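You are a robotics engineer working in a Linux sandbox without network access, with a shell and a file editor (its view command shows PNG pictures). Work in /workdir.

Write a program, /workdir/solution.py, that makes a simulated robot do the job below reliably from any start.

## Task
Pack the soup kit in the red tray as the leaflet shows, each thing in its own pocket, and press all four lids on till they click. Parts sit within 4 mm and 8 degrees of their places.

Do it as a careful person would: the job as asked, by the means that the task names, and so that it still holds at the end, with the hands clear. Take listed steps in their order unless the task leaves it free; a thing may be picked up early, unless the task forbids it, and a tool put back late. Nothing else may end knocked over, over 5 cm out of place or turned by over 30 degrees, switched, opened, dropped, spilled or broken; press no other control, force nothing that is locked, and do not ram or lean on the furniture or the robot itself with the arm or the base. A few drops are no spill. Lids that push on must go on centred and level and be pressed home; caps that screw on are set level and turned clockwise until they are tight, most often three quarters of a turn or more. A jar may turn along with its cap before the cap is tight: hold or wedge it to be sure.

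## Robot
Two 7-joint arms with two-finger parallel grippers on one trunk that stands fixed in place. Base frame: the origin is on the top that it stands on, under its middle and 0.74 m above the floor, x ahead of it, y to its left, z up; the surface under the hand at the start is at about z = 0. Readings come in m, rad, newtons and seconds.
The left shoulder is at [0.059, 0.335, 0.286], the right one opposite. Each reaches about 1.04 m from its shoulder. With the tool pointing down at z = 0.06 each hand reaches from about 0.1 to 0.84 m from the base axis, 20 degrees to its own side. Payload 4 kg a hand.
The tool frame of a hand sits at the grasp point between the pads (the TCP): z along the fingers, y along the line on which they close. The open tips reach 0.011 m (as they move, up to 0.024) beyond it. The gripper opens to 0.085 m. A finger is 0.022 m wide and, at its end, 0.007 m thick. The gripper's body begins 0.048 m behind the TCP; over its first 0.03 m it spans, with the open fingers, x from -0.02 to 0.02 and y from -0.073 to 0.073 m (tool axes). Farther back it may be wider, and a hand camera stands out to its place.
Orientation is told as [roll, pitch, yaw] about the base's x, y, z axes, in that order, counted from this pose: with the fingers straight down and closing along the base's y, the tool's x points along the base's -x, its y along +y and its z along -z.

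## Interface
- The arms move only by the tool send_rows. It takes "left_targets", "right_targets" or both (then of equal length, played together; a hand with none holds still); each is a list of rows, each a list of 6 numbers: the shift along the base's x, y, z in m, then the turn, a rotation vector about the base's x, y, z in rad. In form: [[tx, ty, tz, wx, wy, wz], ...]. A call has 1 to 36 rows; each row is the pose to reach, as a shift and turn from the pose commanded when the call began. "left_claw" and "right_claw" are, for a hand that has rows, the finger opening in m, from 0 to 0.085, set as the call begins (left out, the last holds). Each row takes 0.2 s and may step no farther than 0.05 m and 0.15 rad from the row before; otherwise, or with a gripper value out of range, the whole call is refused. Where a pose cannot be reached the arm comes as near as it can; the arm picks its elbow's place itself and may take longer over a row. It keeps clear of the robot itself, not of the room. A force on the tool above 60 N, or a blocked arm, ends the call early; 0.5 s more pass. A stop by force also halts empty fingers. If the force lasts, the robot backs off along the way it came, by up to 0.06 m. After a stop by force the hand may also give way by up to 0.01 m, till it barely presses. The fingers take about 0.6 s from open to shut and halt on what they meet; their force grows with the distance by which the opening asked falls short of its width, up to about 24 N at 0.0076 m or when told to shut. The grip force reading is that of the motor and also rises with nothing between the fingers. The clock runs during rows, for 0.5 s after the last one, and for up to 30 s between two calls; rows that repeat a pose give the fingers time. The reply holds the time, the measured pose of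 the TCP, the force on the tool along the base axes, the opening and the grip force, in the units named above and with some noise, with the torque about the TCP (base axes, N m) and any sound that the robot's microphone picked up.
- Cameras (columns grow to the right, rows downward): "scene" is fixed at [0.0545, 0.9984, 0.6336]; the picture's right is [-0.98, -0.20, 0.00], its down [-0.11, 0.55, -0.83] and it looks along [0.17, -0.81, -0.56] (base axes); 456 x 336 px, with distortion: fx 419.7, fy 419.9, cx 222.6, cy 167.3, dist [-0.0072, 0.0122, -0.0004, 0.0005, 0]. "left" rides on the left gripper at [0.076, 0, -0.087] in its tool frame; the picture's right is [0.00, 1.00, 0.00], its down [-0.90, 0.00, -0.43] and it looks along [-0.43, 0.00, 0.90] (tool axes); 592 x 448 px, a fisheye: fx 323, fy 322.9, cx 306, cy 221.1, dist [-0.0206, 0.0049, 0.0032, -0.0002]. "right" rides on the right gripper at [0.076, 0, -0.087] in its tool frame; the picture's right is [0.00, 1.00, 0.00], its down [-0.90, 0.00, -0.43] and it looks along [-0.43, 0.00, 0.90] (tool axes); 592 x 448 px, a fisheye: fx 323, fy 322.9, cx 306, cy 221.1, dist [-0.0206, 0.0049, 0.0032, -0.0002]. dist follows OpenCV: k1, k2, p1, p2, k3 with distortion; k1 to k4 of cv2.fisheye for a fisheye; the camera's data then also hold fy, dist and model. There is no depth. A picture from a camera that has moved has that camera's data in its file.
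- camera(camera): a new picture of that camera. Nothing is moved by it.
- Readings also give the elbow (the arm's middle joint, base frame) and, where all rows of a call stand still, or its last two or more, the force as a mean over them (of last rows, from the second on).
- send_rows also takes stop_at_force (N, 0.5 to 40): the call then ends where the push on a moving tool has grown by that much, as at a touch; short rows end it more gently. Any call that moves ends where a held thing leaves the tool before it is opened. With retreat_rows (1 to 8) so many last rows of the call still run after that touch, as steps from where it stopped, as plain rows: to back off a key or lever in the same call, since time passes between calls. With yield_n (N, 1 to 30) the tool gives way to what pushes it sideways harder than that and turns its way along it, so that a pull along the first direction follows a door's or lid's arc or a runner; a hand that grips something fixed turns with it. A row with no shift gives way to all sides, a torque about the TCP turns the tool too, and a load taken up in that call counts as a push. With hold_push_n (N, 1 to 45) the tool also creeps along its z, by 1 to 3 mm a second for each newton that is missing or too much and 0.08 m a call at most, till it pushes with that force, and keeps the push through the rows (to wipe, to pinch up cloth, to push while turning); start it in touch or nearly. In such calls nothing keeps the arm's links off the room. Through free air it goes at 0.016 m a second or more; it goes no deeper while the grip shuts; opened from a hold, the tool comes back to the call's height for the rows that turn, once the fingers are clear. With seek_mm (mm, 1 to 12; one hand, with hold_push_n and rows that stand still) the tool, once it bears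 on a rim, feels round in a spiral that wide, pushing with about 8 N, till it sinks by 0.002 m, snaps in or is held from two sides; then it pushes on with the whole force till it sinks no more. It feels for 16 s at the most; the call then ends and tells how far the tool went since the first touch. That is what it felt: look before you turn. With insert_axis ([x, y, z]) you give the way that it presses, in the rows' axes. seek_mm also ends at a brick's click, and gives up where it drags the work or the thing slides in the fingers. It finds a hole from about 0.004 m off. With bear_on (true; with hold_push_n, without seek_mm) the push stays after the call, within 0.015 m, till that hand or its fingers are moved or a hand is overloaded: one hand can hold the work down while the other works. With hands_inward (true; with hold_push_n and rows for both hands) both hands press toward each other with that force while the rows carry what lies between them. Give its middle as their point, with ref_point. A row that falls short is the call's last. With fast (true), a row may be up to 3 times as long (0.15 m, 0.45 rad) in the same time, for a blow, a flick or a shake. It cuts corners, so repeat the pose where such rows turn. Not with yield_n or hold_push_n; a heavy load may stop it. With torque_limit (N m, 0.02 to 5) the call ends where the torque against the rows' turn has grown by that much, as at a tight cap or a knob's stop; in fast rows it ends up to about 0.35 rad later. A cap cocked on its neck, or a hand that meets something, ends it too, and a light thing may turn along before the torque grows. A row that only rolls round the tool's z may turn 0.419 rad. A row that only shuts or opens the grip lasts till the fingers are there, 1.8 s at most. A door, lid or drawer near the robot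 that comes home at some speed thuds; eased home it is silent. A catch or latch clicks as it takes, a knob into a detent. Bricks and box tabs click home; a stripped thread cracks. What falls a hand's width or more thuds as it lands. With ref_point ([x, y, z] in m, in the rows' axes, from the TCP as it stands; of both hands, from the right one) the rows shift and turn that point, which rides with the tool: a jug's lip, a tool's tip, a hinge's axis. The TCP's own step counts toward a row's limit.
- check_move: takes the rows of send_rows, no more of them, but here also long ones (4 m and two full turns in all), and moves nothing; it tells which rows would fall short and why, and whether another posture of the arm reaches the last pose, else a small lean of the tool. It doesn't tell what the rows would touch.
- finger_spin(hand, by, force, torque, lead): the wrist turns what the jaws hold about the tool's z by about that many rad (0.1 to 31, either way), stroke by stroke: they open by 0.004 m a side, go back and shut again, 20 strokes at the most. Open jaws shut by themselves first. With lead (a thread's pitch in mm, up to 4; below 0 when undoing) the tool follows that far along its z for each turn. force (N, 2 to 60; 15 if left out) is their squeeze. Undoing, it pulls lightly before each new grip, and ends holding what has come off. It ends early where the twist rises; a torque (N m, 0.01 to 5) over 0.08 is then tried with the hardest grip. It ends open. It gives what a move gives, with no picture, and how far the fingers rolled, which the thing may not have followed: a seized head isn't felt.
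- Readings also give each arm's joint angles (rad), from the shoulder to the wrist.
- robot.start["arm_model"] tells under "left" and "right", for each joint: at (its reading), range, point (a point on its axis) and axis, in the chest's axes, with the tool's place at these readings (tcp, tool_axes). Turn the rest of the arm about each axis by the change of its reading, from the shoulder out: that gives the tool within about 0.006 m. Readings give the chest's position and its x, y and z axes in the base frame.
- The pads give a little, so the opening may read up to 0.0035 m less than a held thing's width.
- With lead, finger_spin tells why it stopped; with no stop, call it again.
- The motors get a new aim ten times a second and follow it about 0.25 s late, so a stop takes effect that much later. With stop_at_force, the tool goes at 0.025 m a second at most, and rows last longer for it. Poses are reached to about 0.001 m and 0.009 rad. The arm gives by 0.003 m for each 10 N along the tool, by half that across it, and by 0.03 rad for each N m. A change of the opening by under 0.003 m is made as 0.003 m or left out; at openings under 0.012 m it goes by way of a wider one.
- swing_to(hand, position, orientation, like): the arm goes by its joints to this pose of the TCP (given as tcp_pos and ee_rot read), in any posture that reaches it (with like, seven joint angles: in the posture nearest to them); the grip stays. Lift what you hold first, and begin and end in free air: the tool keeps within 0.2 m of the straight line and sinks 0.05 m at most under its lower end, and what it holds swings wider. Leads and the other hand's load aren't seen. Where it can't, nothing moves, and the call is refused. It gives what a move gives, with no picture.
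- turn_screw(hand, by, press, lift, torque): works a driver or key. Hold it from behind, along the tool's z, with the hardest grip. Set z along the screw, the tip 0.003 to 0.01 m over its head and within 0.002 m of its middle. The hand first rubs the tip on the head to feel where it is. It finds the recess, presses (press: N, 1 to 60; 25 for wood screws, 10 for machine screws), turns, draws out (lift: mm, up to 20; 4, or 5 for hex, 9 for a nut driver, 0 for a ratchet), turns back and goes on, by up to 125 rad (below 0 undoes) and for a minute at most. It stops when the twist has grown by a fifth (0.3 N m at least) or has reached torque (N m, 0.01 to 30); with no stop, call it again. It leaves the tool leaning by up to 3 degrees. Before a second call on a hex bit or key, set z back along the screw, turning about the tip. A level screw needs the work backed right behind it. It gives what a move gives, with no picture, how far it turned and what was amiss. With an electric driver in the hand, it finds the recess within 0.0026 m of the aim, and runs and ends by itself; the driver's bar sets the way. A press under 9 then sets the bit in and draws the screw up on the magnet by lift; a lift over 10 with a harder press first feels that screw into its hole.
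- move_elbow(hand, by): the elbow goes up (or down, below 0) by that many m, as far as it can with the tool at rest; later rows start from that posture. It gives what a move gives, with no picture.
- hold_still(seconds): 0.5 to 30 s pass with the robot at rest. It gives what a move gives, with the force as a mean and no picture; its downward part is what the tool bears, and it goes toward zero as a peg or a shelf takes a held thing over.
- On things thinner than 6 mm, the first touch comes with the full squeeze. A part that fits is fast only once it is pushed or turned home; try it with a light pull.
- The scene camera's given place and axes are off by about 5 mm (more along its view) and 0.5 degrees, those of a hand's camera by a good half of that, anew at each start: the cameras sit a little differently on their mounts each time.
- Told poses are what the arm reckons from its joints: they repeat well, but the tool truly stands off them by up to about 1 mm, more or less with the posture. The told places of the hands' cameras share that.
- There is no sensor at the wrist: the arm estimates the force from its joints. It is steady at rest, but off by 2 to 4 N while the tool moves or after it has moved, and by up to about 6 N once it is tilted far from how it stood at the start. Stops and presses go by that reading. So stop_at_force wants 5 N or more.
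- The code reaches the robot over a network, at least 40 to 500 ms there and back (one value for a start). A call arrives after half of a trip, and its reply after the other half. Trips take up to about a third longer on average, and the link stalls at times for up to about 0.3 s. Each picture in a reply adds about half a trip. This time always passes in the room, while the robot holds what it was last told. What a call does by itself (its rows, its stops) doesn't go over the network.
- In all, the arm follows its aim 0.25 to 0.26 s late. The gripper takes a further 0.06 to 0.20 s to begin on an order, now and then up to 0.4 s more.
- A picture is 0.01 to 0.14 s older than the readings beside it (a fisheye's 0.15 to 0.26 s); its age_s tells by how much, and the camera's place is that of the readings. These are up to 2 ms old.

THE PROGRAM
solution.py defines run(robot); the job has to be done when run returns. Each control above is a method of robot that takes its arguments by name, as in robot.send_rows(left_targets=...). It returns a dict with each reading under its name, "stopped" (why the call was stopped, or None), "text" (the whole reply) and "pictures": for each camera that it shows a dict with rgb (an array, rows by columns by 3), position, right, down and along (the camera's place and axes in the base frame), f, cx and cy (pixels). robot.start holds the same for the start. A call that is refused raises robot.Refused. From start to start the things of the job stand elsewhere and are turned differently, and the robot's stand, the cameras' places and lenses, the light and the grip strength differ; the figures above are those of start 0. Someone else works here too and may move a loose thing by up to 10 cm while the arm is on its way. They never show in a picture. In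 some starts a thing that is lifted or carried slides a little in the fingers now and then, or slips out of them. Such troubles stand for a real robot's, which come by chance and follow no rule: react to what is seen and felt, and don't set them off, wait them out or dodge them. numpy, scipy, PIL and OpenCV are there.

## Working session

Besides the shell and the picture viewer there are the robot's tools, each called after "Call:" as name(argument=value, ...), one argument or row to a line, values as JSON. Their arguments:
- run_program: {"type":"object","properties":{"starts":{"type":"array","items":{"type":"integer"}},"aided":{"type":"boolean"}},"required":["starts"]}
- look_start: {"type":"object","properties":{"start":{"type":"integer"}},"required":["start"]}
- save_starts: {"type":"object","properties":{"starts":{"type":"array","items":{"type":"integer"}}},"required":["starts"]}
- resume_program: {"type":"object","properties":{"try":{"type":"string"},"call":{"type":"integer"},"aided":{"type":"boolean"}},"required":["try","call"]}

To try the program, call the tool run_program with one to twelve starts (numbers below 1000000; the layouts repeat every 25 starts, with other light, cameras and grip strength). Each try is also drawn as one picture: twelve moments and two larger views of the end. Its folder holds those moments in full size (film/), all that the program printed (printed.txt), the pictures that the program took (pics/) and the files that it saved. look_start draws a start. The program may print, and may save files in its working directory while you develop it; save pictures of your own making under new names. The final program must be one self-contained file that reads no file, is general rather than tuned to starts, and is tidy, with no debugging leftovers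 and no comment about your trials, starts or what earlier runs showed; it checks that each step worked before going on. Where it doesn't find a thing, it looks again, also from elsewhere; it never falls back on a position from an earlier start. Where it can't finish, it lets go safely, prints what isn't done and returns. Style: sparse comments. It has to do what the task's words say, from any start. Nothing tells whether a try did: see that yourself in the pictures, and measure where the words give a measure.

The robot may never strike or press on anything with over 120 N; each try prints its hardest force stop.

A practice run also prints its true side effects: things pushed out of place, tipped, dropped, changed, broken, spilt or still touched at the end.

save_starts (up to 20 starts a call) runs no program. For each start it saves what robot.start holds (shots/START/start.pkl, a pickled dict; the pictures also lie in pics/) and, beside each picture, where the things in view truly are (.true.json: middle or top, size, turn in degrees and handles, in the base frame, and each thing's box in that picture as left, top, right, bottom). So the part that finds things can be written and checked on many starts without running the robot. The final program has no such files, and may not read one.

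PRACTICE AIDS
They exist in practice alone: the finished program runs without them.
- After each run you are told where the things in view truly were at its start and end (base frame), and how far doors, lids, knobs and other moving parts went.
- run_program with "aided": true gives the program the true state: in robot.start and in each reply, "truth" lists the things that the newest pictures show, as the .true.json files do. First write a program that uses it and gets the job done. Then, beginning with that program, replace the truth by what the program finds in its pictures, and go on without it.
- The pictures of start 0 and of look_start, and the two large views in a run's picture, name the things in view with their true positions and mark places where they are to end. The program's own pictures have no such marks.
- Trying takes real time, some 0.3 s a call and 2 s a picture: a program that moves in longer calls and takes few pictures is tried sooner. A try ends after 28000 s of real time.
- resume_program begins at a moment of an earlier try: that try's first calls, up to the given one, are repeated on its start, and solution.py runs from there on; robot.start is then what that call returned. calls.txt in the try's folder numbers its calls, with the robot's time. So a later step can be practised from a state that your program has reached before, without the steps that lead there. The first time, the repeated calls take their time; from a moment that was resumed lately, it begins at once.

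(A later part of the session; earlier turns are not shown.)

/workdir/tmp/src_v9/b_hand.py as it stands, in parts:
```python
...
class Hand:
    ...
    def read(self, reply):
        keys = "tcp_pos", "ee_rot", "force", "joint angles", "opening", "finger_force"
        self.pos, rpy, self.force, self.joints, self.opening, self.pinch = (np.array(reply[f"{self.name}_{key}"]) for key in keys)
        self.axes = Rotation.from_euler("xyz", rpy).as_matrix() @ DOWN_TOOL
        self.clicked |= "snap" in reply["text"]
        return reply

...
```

```bash
cd /workdir; L=runs/064_start277/log.txt; awk '$1>=1375&&$1<=1433' $L | cut -c1-210 | tail -50; awk '$1>=1500&&$1<=1527' $L | cut -c1-210 | tail -16
```

```text
1376 2367.7   locate <dumpling [358.5 357.   24. ] tilt 0 yaw 0 s0.72> | true dumpling [-0.5  1.   0. ] 
1376 2367.7   plan [<left off [ 3.  0. 19.] pitch 0>, [[360.6 359.2  43. ], ax(yaw 45 slant 0)], True] 
1376 2367.7   pick <dumpling [358.5 357.   24. ] tilt 0 yaw 0 s0.72> <left off [ 3.  0. 19.] pitch 0> [360.6 359.2  43. ] ax(yaw 45 slant 0)
1377 2369.8    grip 42.0 -> at [411.8 412.3 107.2] ax(yaw 45 slant 0) F [ 0.5  0.6 -0.2] open 42.0/0.1N 
1378 2371.2    settle err [ 0.  -0.5 -0.2] 
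1380 2372.0    fit in confirm <dumpling [358.3 358.3  24. ] tilt 0 yaw 0 s0.74> moved [-0.1  1.2  0. ] colour 0.15  | true dumpling [-0.3 -0.3  0. ]
1381 2377.1    lower True to [360.6 359.2  43. ] at [360.4 359.5  43. ] ax(yaw 45 slant 0) F [ 0.5  0.2 -0.9] open 42.0/0.0N 
1381 2377.1    settle err [-0.2  0.3  0. ] 
1382 2378.9    grip 30.5 -> at [360.4 359.5  43. ] ax(yaw 45 slant 0) F [ 0.6  0.2 -0.9] open 30.0/0.0N 
1383 2380.5    grip 27.8 -> at [360.4 359.5  43.1] ax(yaw 45 slant 0) F [ 0.6  0.2 -0.4] open 27.7/0.7N 
1386 2384.2   put_in 14
1389 2387.6    held dumpling true offset in tool [-0.6 -0.3  0.3] open 27.7
1389 2387.6    fit in check_hold <dumpling [415.4 193.6  95.4] tilt 0 yaw 60 s0.73> moved [0.  0.  1.1] colour 0.30  | true dumpling [ 0.6  0.4 -1.4]
1389 2387.6    track_tray 386.2 172.7 -0.46 
1390 2389.8     settle err [ 0.3 -0.3 -0.5] 
1390 2389.8    bring [[375.1  91.5  47.1], ax(yaw 60 slant 0)] 
1391 2394.3    lower True to [375.1  91.5  57.1] at [375.4  92.   57.3] ax(yaw 60 slant 0) F [0.7 0.3 0.2] open 27.7/0.7N 
1393 2396.3    settle err [0.3 0.2 0.2] 
1394 2398.4    lower True to [375.1  91.5  47.1] at [375.2  91.9  47.2] ax(yaw 60 slant 0) F [0.4 0.7 0. ] open 27.7/0.6N 
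1394 2398.4    let_go
1395 2400.2     grip 33.0 -> at [375.3  91.9  47.2] ax(yaw 60 slant 0) F [0.3 0.7 0.2] open 33.3/0.0N 
1396 2402.6    inspect 14
1402 2407.7     track_tray 385.9 172.6 -0.38 
1402 2407.7      fit in check_pocket <dumpling [374.4  88.9  27. ] tilt 0 yaw 90 s0.74> moved [1.1 0.2 0. ] colour 0.07  | true dumpling [-0.4  0.1  0. ]
1402 2407.7      fit in check_pocket <dumpling [374.5  89.   28.4] tilt 0 yaw 90 s0.75> moved [0.1 0.1 1.4] colour 0.09  | true dumpling [-0.5 -0.  -1.4]
1402 2407.7     check_pocket <dumpling [374.4  88.9  27. ] tilt 0 yaw 90 s0.74> TRUE TILT 0 
1402 2407.7  transfer 15
1402 2407.7   plan [<left off [ 0.  0. 19.] pitch 0>, [[486.1 426.7  43. ], ax(yaw 75 slant 0)], True] 
1402 2407.7   use left
1403 2409.7   grip 42.0 -> at [399.7 184.   87.8] ax(yaw 75 slant 17) F [-1.   0.9 -0.6] open 42.3/0.0N 
1413 2424.2   locate <dumpling [487.  426.1  24. ] tilt 0 yaw 0 s0.70> | true dumpling [-1.   0.9  0. ] 
1413 2424.2   plan [<left off [ 0.  0. 19.] pitch 0>, [[487.  426.1  43. ], ax(yaw 150 slant 0)], True] 
1413 2424.2   pick <dumpling [487.  426.1  24. ] tilt 0 yaw 0 s0.70> <left off [ 0.  0. 19.] pitch 0> [487.  426.1  43. ] ax(yaw 150 slant 0)
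1414 2426.1    grip 42.0 -> at [400.1 476.   87.7] ax(yaw 150 slant 17) F [1.5 1.6 0.7] open 42.3/0.0N 
1418 2430.6    settle err [0.2 0.1 0.4] 
1420 2431.3    fit in confirm <dumpling [487.2 426.1  24. ] tilt 0 yaw 0 s0.74> moved [ 0.1 -0.   0. ] colour 0.09  | true dumpling [-1.2  0.9  0. ]
1421 2436.9    lower True to [487.  426.1  43. ] at [486.9 426.5  42.4] ax(yaw 150 slant 0) F [ 0.3  0.8 -1.2] open 42.3/0.0N 
1421 2436.9    settle err [-0.1  0.4 -0.6] 
1422 2438.8    grip 30.5 -> at [486.9 426.3  42.3] ax(yaw 150 slant 0) F [ 0.3  0.6 -1.2] open 30.5/0.1N 
1423 2440.4    grip 28.3 -> at [486.9 426.3  42.3] ax(yaw 150 slant 0) F [ 0.2  0.7 -1. ] open 27.7/0.6N 
1426 2443.4     STOPPED stopped in row 5 (left hand): the held thing left the tool; the commanded pose is now the measured one
1426 2443.4    grip 25.1 -> at [486.9 426.3  42.8] ax(yaw 150 slant 0) F [ 0.3  0.7 -1.4] open 25.5/0.1N 
1429 2446.6    grip 22.7 -> at [486.9 426.3  42.9] ax(yaw 150 slant 0) F [ 0.2  0.6 -1. ] open 23.2/0.9N 
1431 2448.1  PRINT Trouble: the dumpling was missed
1431 2448.1  recover
1432 2449.8   grip 28.2 -> at [486.9 426.3  42.8] ax(yaw 150 slant 0) F [ 0.3  0.7 -1.2] open 27.7/0.1N 
1433 2451.8  survey [ 4.6 28.5  0. ]
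1510 2624.4   locate <dumpling [485.8 425.8  24. ] tilt 0 yaw 0 s0.33> | true dumpling [0.2 1.2 0. ] 
1510 2624.4   plan [<left off [ 0.  0. 19.] pitch 0>, [[485.8 425.8  43. ], ax(yaw 120 slant 0)], True] 
1510 2624.4   pick <dumpling [485.8 425.8  24. ] tilt 0 yaw 0 s0.33> <left off [ 0.  0. 19.] pitch 0> [485.8 425.8  43. ] ax(yaw 120 slant 0)
1511 2627.0    grip 42.0 -> at [400.6 476.   87. ] ax(yaw 150 slant 17) F [ 1.5  1.9 -0.1] open 42.3/0.0N 
1512 2629.3    settle err [ 0.1 -0.  -0.1] 
1514 2630.1    fit in confirm <dumpling [486.4 427.6  24. ] tilt 0 yaw 0 s0.57> moved [0.6 1.8 0. ] colour 0.48  | true dumpling [-0.4 -0.6  0. ]
1515 2635.3    lower True to [485.8 425.8  43. ] at [485.7 425.8  43.1] ax(yaw 120 slant 0) F [ 0.5  0.4 -0.9] open 42.3/0.1N 
1515 2635.3    settle err [-0.1 -0.   0.1] 
1516 2637.2    grip 30.5 -> at [485.7 425.9  43.1] ax(yaw 120 slant 0) F [ 0.6  0.4 -0.9] open 30.5/0.1N 
1517 2638.8    grip 28.3 -> at [485.7 425.9  43.1] ax(yaw 120 slant 0) F [ 0.6  0.3 -0.8] open 27.7/0.0N 
1520 2641.9    grip 25.1 -> at [485.7 425.9  43.3] ax(yaw 120 slant 0) F [ 0.5  0.5 -0.3] open 24.9/0.3N 
1523 2645.2    grip 22.1 -> at [485.7 425.9  43.4] ax(yaw 120 slant 0) F [ 0.6  0.5 -0.3] open 22.4/3.8N 
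1525 2646.8  PRINT Trouble: the dumpling was missed
1525 2646.8  recover
1526 2648.7   grip 27.4 -> at [485.7 425.9  43.4] ax(yaw 120 slant 0) F [ 0.6  0.5 -0.9] open 27.7/0.1N 
1527 2650.7  survey [-12.1 -17.6   0. ]
```

```bash
cd /workdir; L=runs/064_start279/log.txt; awk '$1>=170&&$1<=198' $L | cut -c1-210 | tail -22; awk '$1>=264&&$1<=300' $L | cut -c1-260 | tail -32;  awk '$1>=366&&$1<=398' $L | cut -c1-260 | tail -12
```

```text
 180  372.7    bring [[402.9 462.9  43.6], ax(yaw -135 slant 12)] 
 182  379.8    lower True to [402.9 462.9  43.6] at [403.5 462.2  43.8] ax(yaw -135 slant 12) F [-0.5  0.1  1.4] open 39.4/17.7N 
 182  379.8    let_go
 183  381.7     grip 45.0 -> at [403.4 462.2  43.8] ax(yaw -135 slant 12) F [-0.5  0.1  1.6] open 45.2/0.0N 
 184  384.4  transfer 2
 184  384.4   plan [<left off [ 0.  0. 20.] pitch 0>, [[400. 460.  44.], ax(yaw -135 slant 0)], True] 
 184  384.4   use left
 185  386.3   grip 53.0 -> at [403.5 462.7  86.6] ax(yaw -135 slant 12) F [-0.2  0.4  0.6] open 53.0/0.2N 
 188  388.7   locate <blue pot [402.5 457.7  23. ] tilt 0 yaw 0 s0.76> | true blue seasoning pot [-0.5  1.3  0. ] 
 188  388.7   plan [<left off [ 0.  0. 20.] pitch 0>, [[402.5 457.7  43. ], ax(yaw -135 slant 0)], True] 
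 188  388.7   pick <blue pot [402.5 457.7  23. ] tilt 0 yaw 0 s0.76> <left off [ 0.  0. 20.] pitch 0> [402.5 457.7  43. ] ax(yaw -135 slant 0)
 189  391.2    grip 53.0 -> at [346.  406.5 106.5] ax(yaw -135 slant 0) F [-0.7 -0.1 -0.2] open 53.0/0.0N 
 190  392.7    settle err [-0.3  0.  -0.6] 
 192  393.6    fit in confirm <blue pot [401.7 457.5  23. ] tilt 0 yaw 0 s0.79> moved [-0.8 -0.2  0. ] colour 0.15  | true blue seasoning pot [0.3 1.5 0. ]
 193  399.3    lower True to [402.5 457.7  43. ] at [402.9 457.6  43.4] ax(yaw -135 slant 0) F [-0.5 -0.9  0.4] open 53.0/0.0N 
 193  399.3    settle err [ 0.4 -0.1  0.4] 
 194  401.6    grip 35.0 -> at [402.9 457.8  43.6] ax(yaw -135 slant 0) F [-0.4  0.9  2. ] open 39.4/18.1N 
 195  403.9   put_in 2
 196  408.4    STOPPED stopped in row 20 (left hand): the held thing left the tool; the commanded pose is now the measured one
 196  408.4  PRINT Trouble: stopped in row 20 (left hand): the held thing left the tool; the commanded pose is now the measured one
 196  408.4  recover
 196  408.4   set_aside <blue pot [402.5 457.7  23. ] tilt 0 yaw 0 s0.76>
 268  556.6     found 17 of 17 trli(420,-82,31)0.59 eg(489,484,21)0.80 li(369,533,13)0.78 blba(140,263,13)0.72 blba(246,222,23)0.72 blba(151,336,13)0.70 to(391,331,22)0.69 du(477,360,24)0.68 du(465,413,24)0.61 to(524,419,17)t24 0.59 blpo(353,134,34)0.70 whba(3
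 268  556.6  transfer 2
 268  556.6   plan [<left off [ 0.  0. 20.] pitch 0>, [[353.  134.7  54. ], ax(yaw -90 slant 0)], True] 
 268  556.6   use left
 269  588.8   grip 53.0 -> at [317.7 385.3 216.7] ax(yaw -90 slant 14) F [0.6 0.4 1.1] open 53.0/0.0N 
 279  604.3   locate <blue pot [352.4 134.2  34.2] tilt 0 yaw 24 s0.69> | true blue seasoning pot [-0.4  0.8 -0.2] cpu 2.1
 279  604.3   plan [<left off [ 0.  0. 20.] pitch 0>, [[352.4 134.2  54.2], ax(yaw -165 slant 0)], True] 
 279  604.3   pick <blue pot [352.4 134.2  34.2] tilt 0 yaw 24 s0.69> <left off [ 0.  0. 20.] pitch 0> [352.4 134.2  54.2] ax(yaw -165 slant 0)
 280  608.3    grip 45.0 -> at [268.4  86.3  91.8] ax(yaw -150 slant 17) F [ 1.3 -0.8  1.1] open 45.2/0.1N 
 285  614.7    settle err [-0.2  0.   0.1] 
 287  615.6    fit in confirm <blue pot [352.6 134.3  34.2] tilt 0 yaw 24 s0.79> moved [0.3 0.2 0. ] colour 0.18  | true blue seasoning pot [-0.6  0.7 -0.2]
 288  620.2    lower True to [352.4 134.2  54.2] at [352.8 134.2  53.7] ax(yaw -165 slant 0) F [0.1 0.5 1.1] open 45.2/0.1N 
 288  620.2    settle err [ 0.4  0.  -0.5] 
 289  622.3    grip 35.0 -> at [352.9 134.1  54.1] ax(yaw -165 slant 0) F [-0.4 -1.2  1.7] open 39.8/18.9N 
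 290  624.4   put_in 2
 293  626.8    held blue seasoning pot true offset in tool [-0.3 -0.2 -0. ] open 39.8
 293  626.8    fit in check_hold <blue pot [340.4 112.   92.6] tilt 0 yaw -150 s0.73> moved [ 0.   0.  -0.4] colour 0.26  | true blue seasoning pot [-0.4 -0.   0.4]
 293  626.8    track_tray 382.8 170.9 -0.10 
 294  629.0     settle err [ 0.2  0.3 -0.1] 
 294  629.0    bring [[431.1 129.   46.9], ax(yaw -150 slant 0)] 
 295  633.5     SLIDE blue seasoning pot [-0.8 -0.4 12.8] tilt 13
 296  635.0    lower False to [431.1 129.   56.9] at [431.3 129.2  61.5] ax(yaw -150 slant 0) F [ 1.2 -0.3  1. ] open 39.8/17.9N 
 298  637.8    lower False to [431.1 129.   46.9] at [431.5 129.1  61.5] ax(yaw -150 slant 0) F [ 0.9 -0.9  0.5] open 39.8/17.8N 
 298  637.8  PRINT Trouble: the blue pot does not go into its pocket
 298  637.8  recover
 298  637.8   set_aside <blue pot [352.4 134.2  34.2] tilt 0 yaw 24 s0.69>
 374  788.3   plan [None, None, False] 
 374  788.3   use right
 377  823.9   grip 53.0 -> at [ 400.1 -400.   299.7] ax(yaw -180 slant 0) F [-2.4  1.1  0.6] open 53.0/0.1N 
 389  844.2      strays <blue pot [213.5 -72.1  24.9] tilt 10 yaw 1 s0.29>
 389  844.2   locate <blue pot [271.3  -9.6  29.8] tilt 20 yaw 95 s0.66> | true blue seasoning pot [-0.3  0.6  1.2] cpu 3.0
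 389  844.2   plan [None, None, False] 
 389  844.2   drag <blue pot [271.3  -9.6  29.8] tilt 20 yaw 95 s0.66>
 390  850.5    grip 0.0 -> at [ 335.8 -124.2   85.1] ax(yaw -60 slant 34) F [-2.8 -0.6  0.4] open 0.0/19.0N 
 394  861.5    lower False to [271.3  -9.6  53.8] at [271.9  -9.2  64.1] ax(yaw -60 slant 0) F [-2.6 -0.3  1.7] open 0.0/19.5N 
 397  867.5  PRINT Trouble: the blue pot is out of reach
 397  867.5  recover
 398  869.2  survey [ 4.6 28.5  0. ]
```

View /workdir/runs/064_start279/film.png

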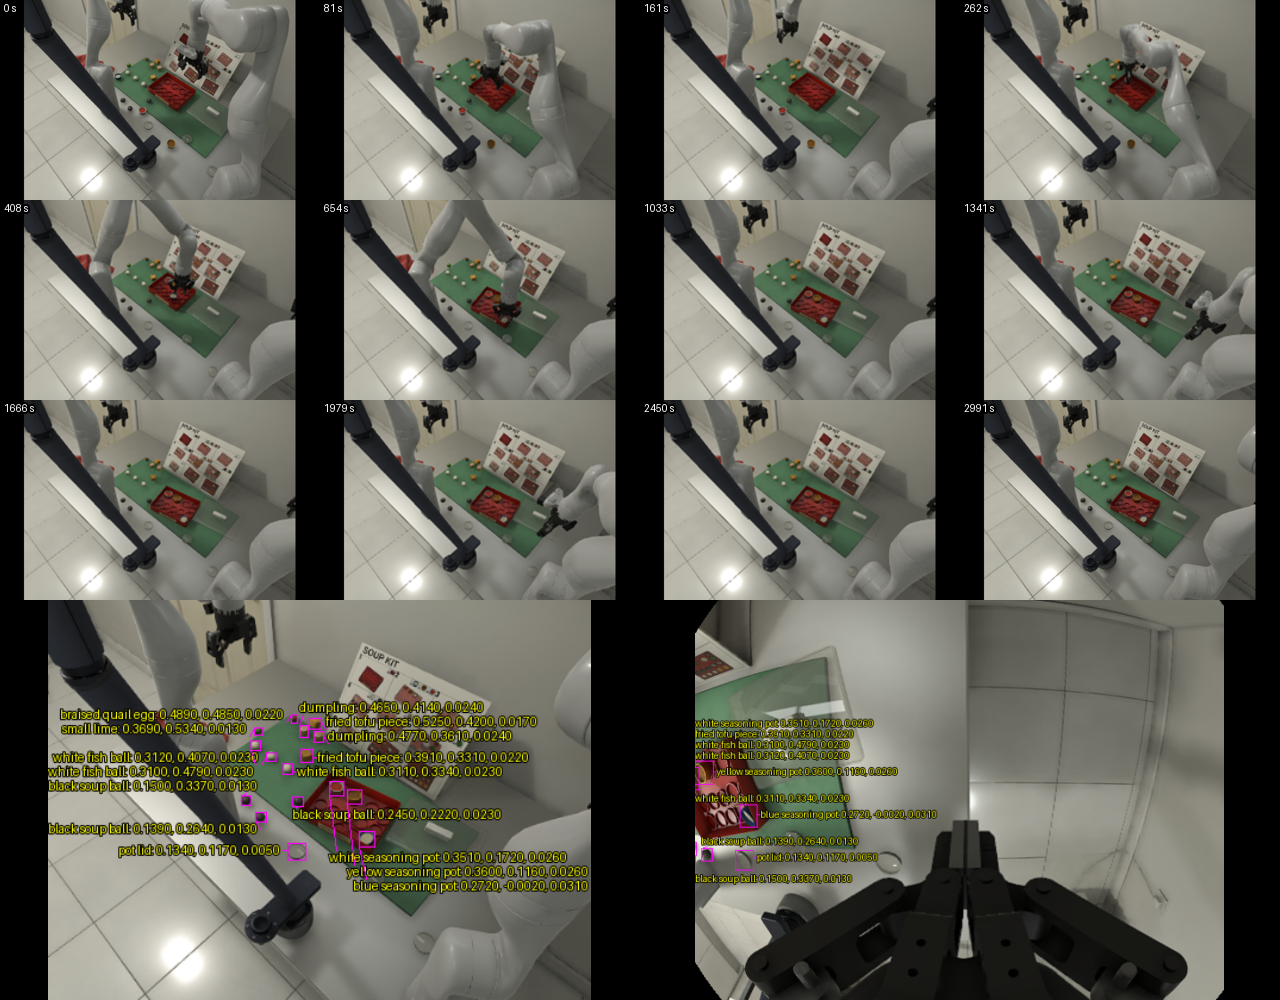

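```bash
cd /workdir; L=runs/064_start279/log.txt; awk '$1>=298&&$1<=310' $L | cut -c1-230; awk '$1>=196&&$1<=202' $L | cut -c1-230 | tail -9; cat > tmp/gs.py <<'X'
import glob,re,collections,sys
out=collections.defaultdict(list)
for f in sorted(set(sum((glob.glob('/workdir/runs/%s*/log.txt'%p) for p in sys.argv[1:]),[]))):
    L=open(f).read().splitlines()
    for i,l in enumerate(L):
        m=re.search(r'\d +pick <(dumpling|tofu|lime|egg|white ball|black ball) .*tilt (\d+)',l)
        if not m: continue
        g=[]
        for k in L[i+1:i+60]:
            if any(w in k for w in (' transfer ',' survey','put_in','set_aside','recover')): break
            mm=re.search(r' grip ([\d.]+) -> .*open ([\d.]+)/([\d.-]+)N',k)
            if mm: g.append((float(mm[2]),float(mm[3])))
        if len(g)>2: out[m[1]].append((g[2:],f.split('/')[3][4:]))
for k,v in out.items():
    print(k,len(v),collections.Counter(len(x[0]) for x in v))
    print('  final',' '.join('%.1f/%.1f'%g for g in sorted((x[0][-1] for x in v),key=lambda g:g[1])[::max(1,len(v)//14)]),'max',max(x[0][-1][1] for x in v))
    print('  multi',[x[0] for x in v if len(x[0])>1][-8:])
X
python3 tmp/gs.py 057 059 062 064
```

```text
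 298  637.8    lower False to [431.1 129.   46.9] at [431.5 129.1  61.5] ax(yaw -150 slant 0) F [ 0.9 -0.9  0.5] open 39.8/17.8N 
 298  637.8  PRINT Trouble: the blue pot does not go into its pocket
 298  637.8  recover
 298  637.8   set_aside <blue pot [352.4 134.2  34.2] tilt 0 yaw 24 s0.69>
 303  645.4     settle err [-0.3 -0.1  0.1] 
 303  645.4    bring [[270.3  -9.8  43.9], ax(yaw -150 slant 0)] 
 306  651.7    lower False to [270.3  -9.8  43.9] at [270.7 -10.6  72.3] ax(yaw -150 slant 0) F [-0.3  0.7  4.3] open 39.8/18.5N 
 306  651.7    let_go
 307  653.8     grip 45.0 -> at [269.9  -9.8  72.1] ax(yaw -150 slant 0) F [1.3 1.2 3.2] open 44.9/0.1N 
 309  657.6  survey [  4.6 -28.5   0. ]
 196  408.4    STOPPED stopped in row 20 (left hand): the held thing left the tool; the commanded pose is now the measured one
 196  408.4  PRINT Trouble: stopped in row 20 (left hand): the held thing left the tool; the commanded pose is now the measured one
 196  408.4  recover
 196  408.4   set_aside <blue pot [402.5 457.7  23. ] tilt 0 yaw 0 s0.76>
 199  415.3     settle err [-0.1 -0.2 -0.8] 
 199  415.3    bring [[400.2 460.2  44.6], ax(yaw -135 slant 0)] 
 201  422.5    lower True to [400.2 460.2  44.6] at [400.4 460.2  44.1] ax(yaw -135 slant 0) F [-1.2 -1.1  0.8] open 35.1/0.1N 
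 201  422.5    let_go
 202  424.4     grip 45.0 -> at [400.2 460.2  44.1] ax(yaw -135 slant 0) F [-1.2 -1.1  0.8] open 45.2/0.0N 
white ball 92 Counter({2: 62, 1: 29, 3: 1})
  final 28.0/1.0 28.3/1.8 28.5/2.4 26.5/2.9 28.1/3.3 25.5/4.0 28.8/4.5 28.0/4.8 28.0/5.2 26.8/5.5 27.2/5.7 27.6/6.2 27.5/6.4 27.6/6.9 27.5/7.4 28.0/9.4 max 9.7
  multi [[(27.9, 0.2), (27.6, 8.3)], [(27.9, 1.4), (27.6, 6.9)], [(27.9, 0.1), (27.2, 6.7)], [(27.1, 0.4), (26.9, 5.6)], [(28.1, 0.1), (26.9, 3.9)], [(27.9, 0.3), (27.5, 7.0)], [(27.9, 1.2), (27.5, 7.8)], [(27.9, 0.5), (27.5, 7.4)]]
black ball 92 Counter({1: 58, 2: 34})
  final 28.3/1.6 28.5/2.0 28.4/2.2 28.4/2.4 29.6/2.6 28.5/2.8 26.4/3.1 28.8/3.3 28.8/3.6 26.4/4.3 26.4/4.9 26.6/5.3 27.2/5.6 27.2/6.2 29.6/6.6 26.4/8.4 max 8.5
  multi [[(27.2, 0.8), (26.9, 5.2)], [(28.0, 1.2), (28.0, 6.2)], [(27.5, 1.4), (27.2, 5.6)], [(27.2, 0.1), (26.9, 5.0)], [(26.8, 0.6), (26.4, 8.4)], [(27.6, 0.1), (26.4, 3.9)], [(28.3, 1.8), (27.9, 6.8)], [(27.5, 0.1), (26.4, 4.5)]]
tofu 42 Counter({1: 40, 2: 1, 3: 1})
  final 28.1/0.5 28.1/0.8 28.4/0.9 27.5/1.1 28.0/1.1 28.3/1.1 28.0/1.2 28.0/1.2 28.0/1.2 28.1/1.3 27.6/1.3 28.1/1.4 28.4/1.5 28.1/1.6 max 2.7
  multi [[(28.0, 1.1), (26.3, 2.7)], [(31.4, 0.0), (31.4, 0.0), (28.5, 1.1)]]
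dumpling 57 Counter({1: 28, 2: 24, 3: 5})
  final 28.3/0.3 28.0/0.5 28.0/0.6 27.7/0.7 27.6/0.8 27.9/0.9 28.1/1.1 22.7/1.2 26.0/1.4 22.1/1.6 25.9/1.8 26.0/2.2 26.0/2.3 22.1/2.9 22.4/3.8 max 3.8
  multi [[(27.7, 0.0), (24.9, 0.1), (22.1, 1.6)], [(28.0, 0.5), (26.0, 2.7)], [(28.0, 0.3), (26.0, 1.8)], [(28.2, 0.8), (25.9, 1.8)], [(27.9, 0.3), (25.6, 3.3)], [(27.6, 0.6), (25.7, 2.3)], [(27.9, 0.2), (26.0, 2.2)], [(27.9, 0.8), (26.0, 2.3)]]
lime 34 Counter({1: 22, 2: 12})
  final 26.8/1.3 26.2/1.6 26.4/1.8 27.2/1.8 26.5/2.1 27.4/2.3 27.2/2.3 27.2/2.5 27.2/2.6 26.8/2.9 27.3/3.2 26.0/3.8 26.3/5.3 25.7/5.5 25.9/5.8 25.9/5.9 26.0/6.0 max 6.4
  multi [[(26.3, 1.4), (25.9, 5.4)], [(26.4, 1.4), (26.0, 5.8)], [(26.3, 1.1), (25.9, 5.9)], [(26.3, 1.4), (25.9, 6.4)], [(26.8, 1.1), (26.4, 4.9)], [(26.4, 1.3), (26.0, 6.0)], [(26.9, 1.5), (26.3, 5.3)], [(26.4, 0.4), (25.7, 5.5)]]
egg 38 Counter({1: 19, 2: 19})
  final 23.1/1.2 23.5/1.9 24.1/2.0 23.6/2.0 24.0/2.1 23.7/2.3 23.7/2.4 24.0/2.6 24.0/3.4 23.4/3.7 23.7/5.5 23.2/6.0 22.8/6.5 23.1/6.9 23.2/7.0 23.1/7.2 23.2/7.5 22.8/7.8 23.1/8.2 max 9.3
  multi [[(23.2, 1.1), (23.2, 6.3)], [(23.2, 0.3), (23.2, 6.0)], [(23.2, 1.1), (23.2, 7.5)], [(23.2, 1.0), (23.2, 6.8)], [(23.2, 0.8), (23.2, 5.5)], [(23.7, 1.6), (23.7, 5.5)], [(23.2, 1.7), (23.2, 7.1)], [(23.2, 1.3), (23.2, 7.0)]]
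```

```bash
cd /workdir; L=runs/064_start277/log.txt; grep -nE "press_on|turn_over|HEARD|PRINT|lower False" $L | awk -F'[: ]+' '$2<1000' | cut -c1-150 | awk '{print}' | sed -n '1,200p' | grep -vE "lower False" | head -30; python3 tmp/lidstat.py 2>&1 | tail -5; cat tmp/lidstat.py
```

```text
145: 246  449.9   press_on 3
242: 434  704.2    turn_over
246: 452  770.8  PRINT Trouble: the pot lid does not go on
272: 535  953.9   press_on 3
369: 745 1235.1    turn_over
375: 761 1294.3  PRINT Trouble: the pot lid does not go on
401: 847 1477.2   press_on 3
410: 858 1494.3    HEARD snap
445: 898 1569.1   press_on 4
455: 919 1596.3    HEARD snap
490: 953 1673.5   press_on 5
501: 972 1698.0    HEARD snap
 [ 0.03  0.45  1.    0.02  0.38 -0.08 -0.26]
 [-0.23  0.11  0.02  1.    0.14  0.03 -0.16]
 [-0.24  0.35  0.38  0.14  1.    0.2  -0.3 ]
 [-0.31 -0.07 -0.08  0.03  0.2   1.    0.03]
 [ 0.2  -0.52 -0.26 -0.16 -0.3   0.03  1.  ]]
import re,glob,numpy as np
num=r'-?\d+\.?\d*'
def v(s): return np.array([float(x) for x in re.findall(num,s)])
rows=[]
for f in sorted(glob.glob('/workdir/runs/0[45]*/log.txt')):
    L=open(f).read().splitlines()
    st=None;pk=None;loc=None
    for l in L:
        if 'fit in pick <pot lid' in l: pk=v(re.search(r'moved \[(.*?)\]',l).group(1))
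        if re.search(r' pick <pot lid',l) and 'fit in' not in l: pyaw=v(re.search(r'ax\(yaw (.*?)\)',l).group(1))[0]
        if re.search(r'press_on [345]',l): st=dict(f=f.split('/')[-2],z=[],n=0,pk=pk,pyaw=pyaw)
        if st is None: continue
        if 'fit in check_hold' in l: st['z'].append(v(re.search(r'moved \[(.*?)\]',l).group(1))[2])
        if ' bring ' in l:
            m=re.search(r'bring \[\[(.*?)\], ax\(yaw (\S+)',l)
            if m: st['pos']=v(m.group(1)); st['yaw']=float(m.group(2))
        if ' lower ' in l and 'pos' in st:
            m=re.search(r'to \[(.*?)\] at \[(.*?)\]',l); to,at=v(m.group(1)),v(m.group(2))
            if abs(to[2]-st['pos'][2]-3)<0.2: st['n']+=1; st['at']=at
        if 'PRINT' in l: 
            print(st['f'],'FAIL',st['n'],np.round(st['z'],1),l[-50:]); st=None; continue
        if 'grip 50.0' in l and 'at' in st:
            at=v(re.search(r'at \[(.*?)\]',l).group(1))
            a=np.radians(st['yaw']); x=-np.array([np.cos(a),np.sin(a)]); y=np.array([-np.sin(a),np.cos(a)])
            d=(at-st['pos'])[:2]; d2=(st['at']-st['pos'])[:2]
            a=np.radians(st['pyaw']); px=-np.array([np.cos(a),np.sin(a)])
            rows.append((st['n'],np.mean(st['z']),d@x,d@y,d2@x,d2@y,st['pk'][:2]@px))
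            print(st['f'],st['n'],'z %.1f'%np.mean(st['z']),'final %.1f %.1f'%(d@x,d@y),'probe %.1f %.1f'%(d2@x,d2@y),'pickfit %.1f'%rows[-1][-1]); st=None
R=np.array(rows); print(len(R),np.bincount(R[:,0].astype(int))); np.set_printoptions(precision=2,suppress=True)
print(R.mean(0),R.std(0)); print(np.corrcoef(R.T))
```

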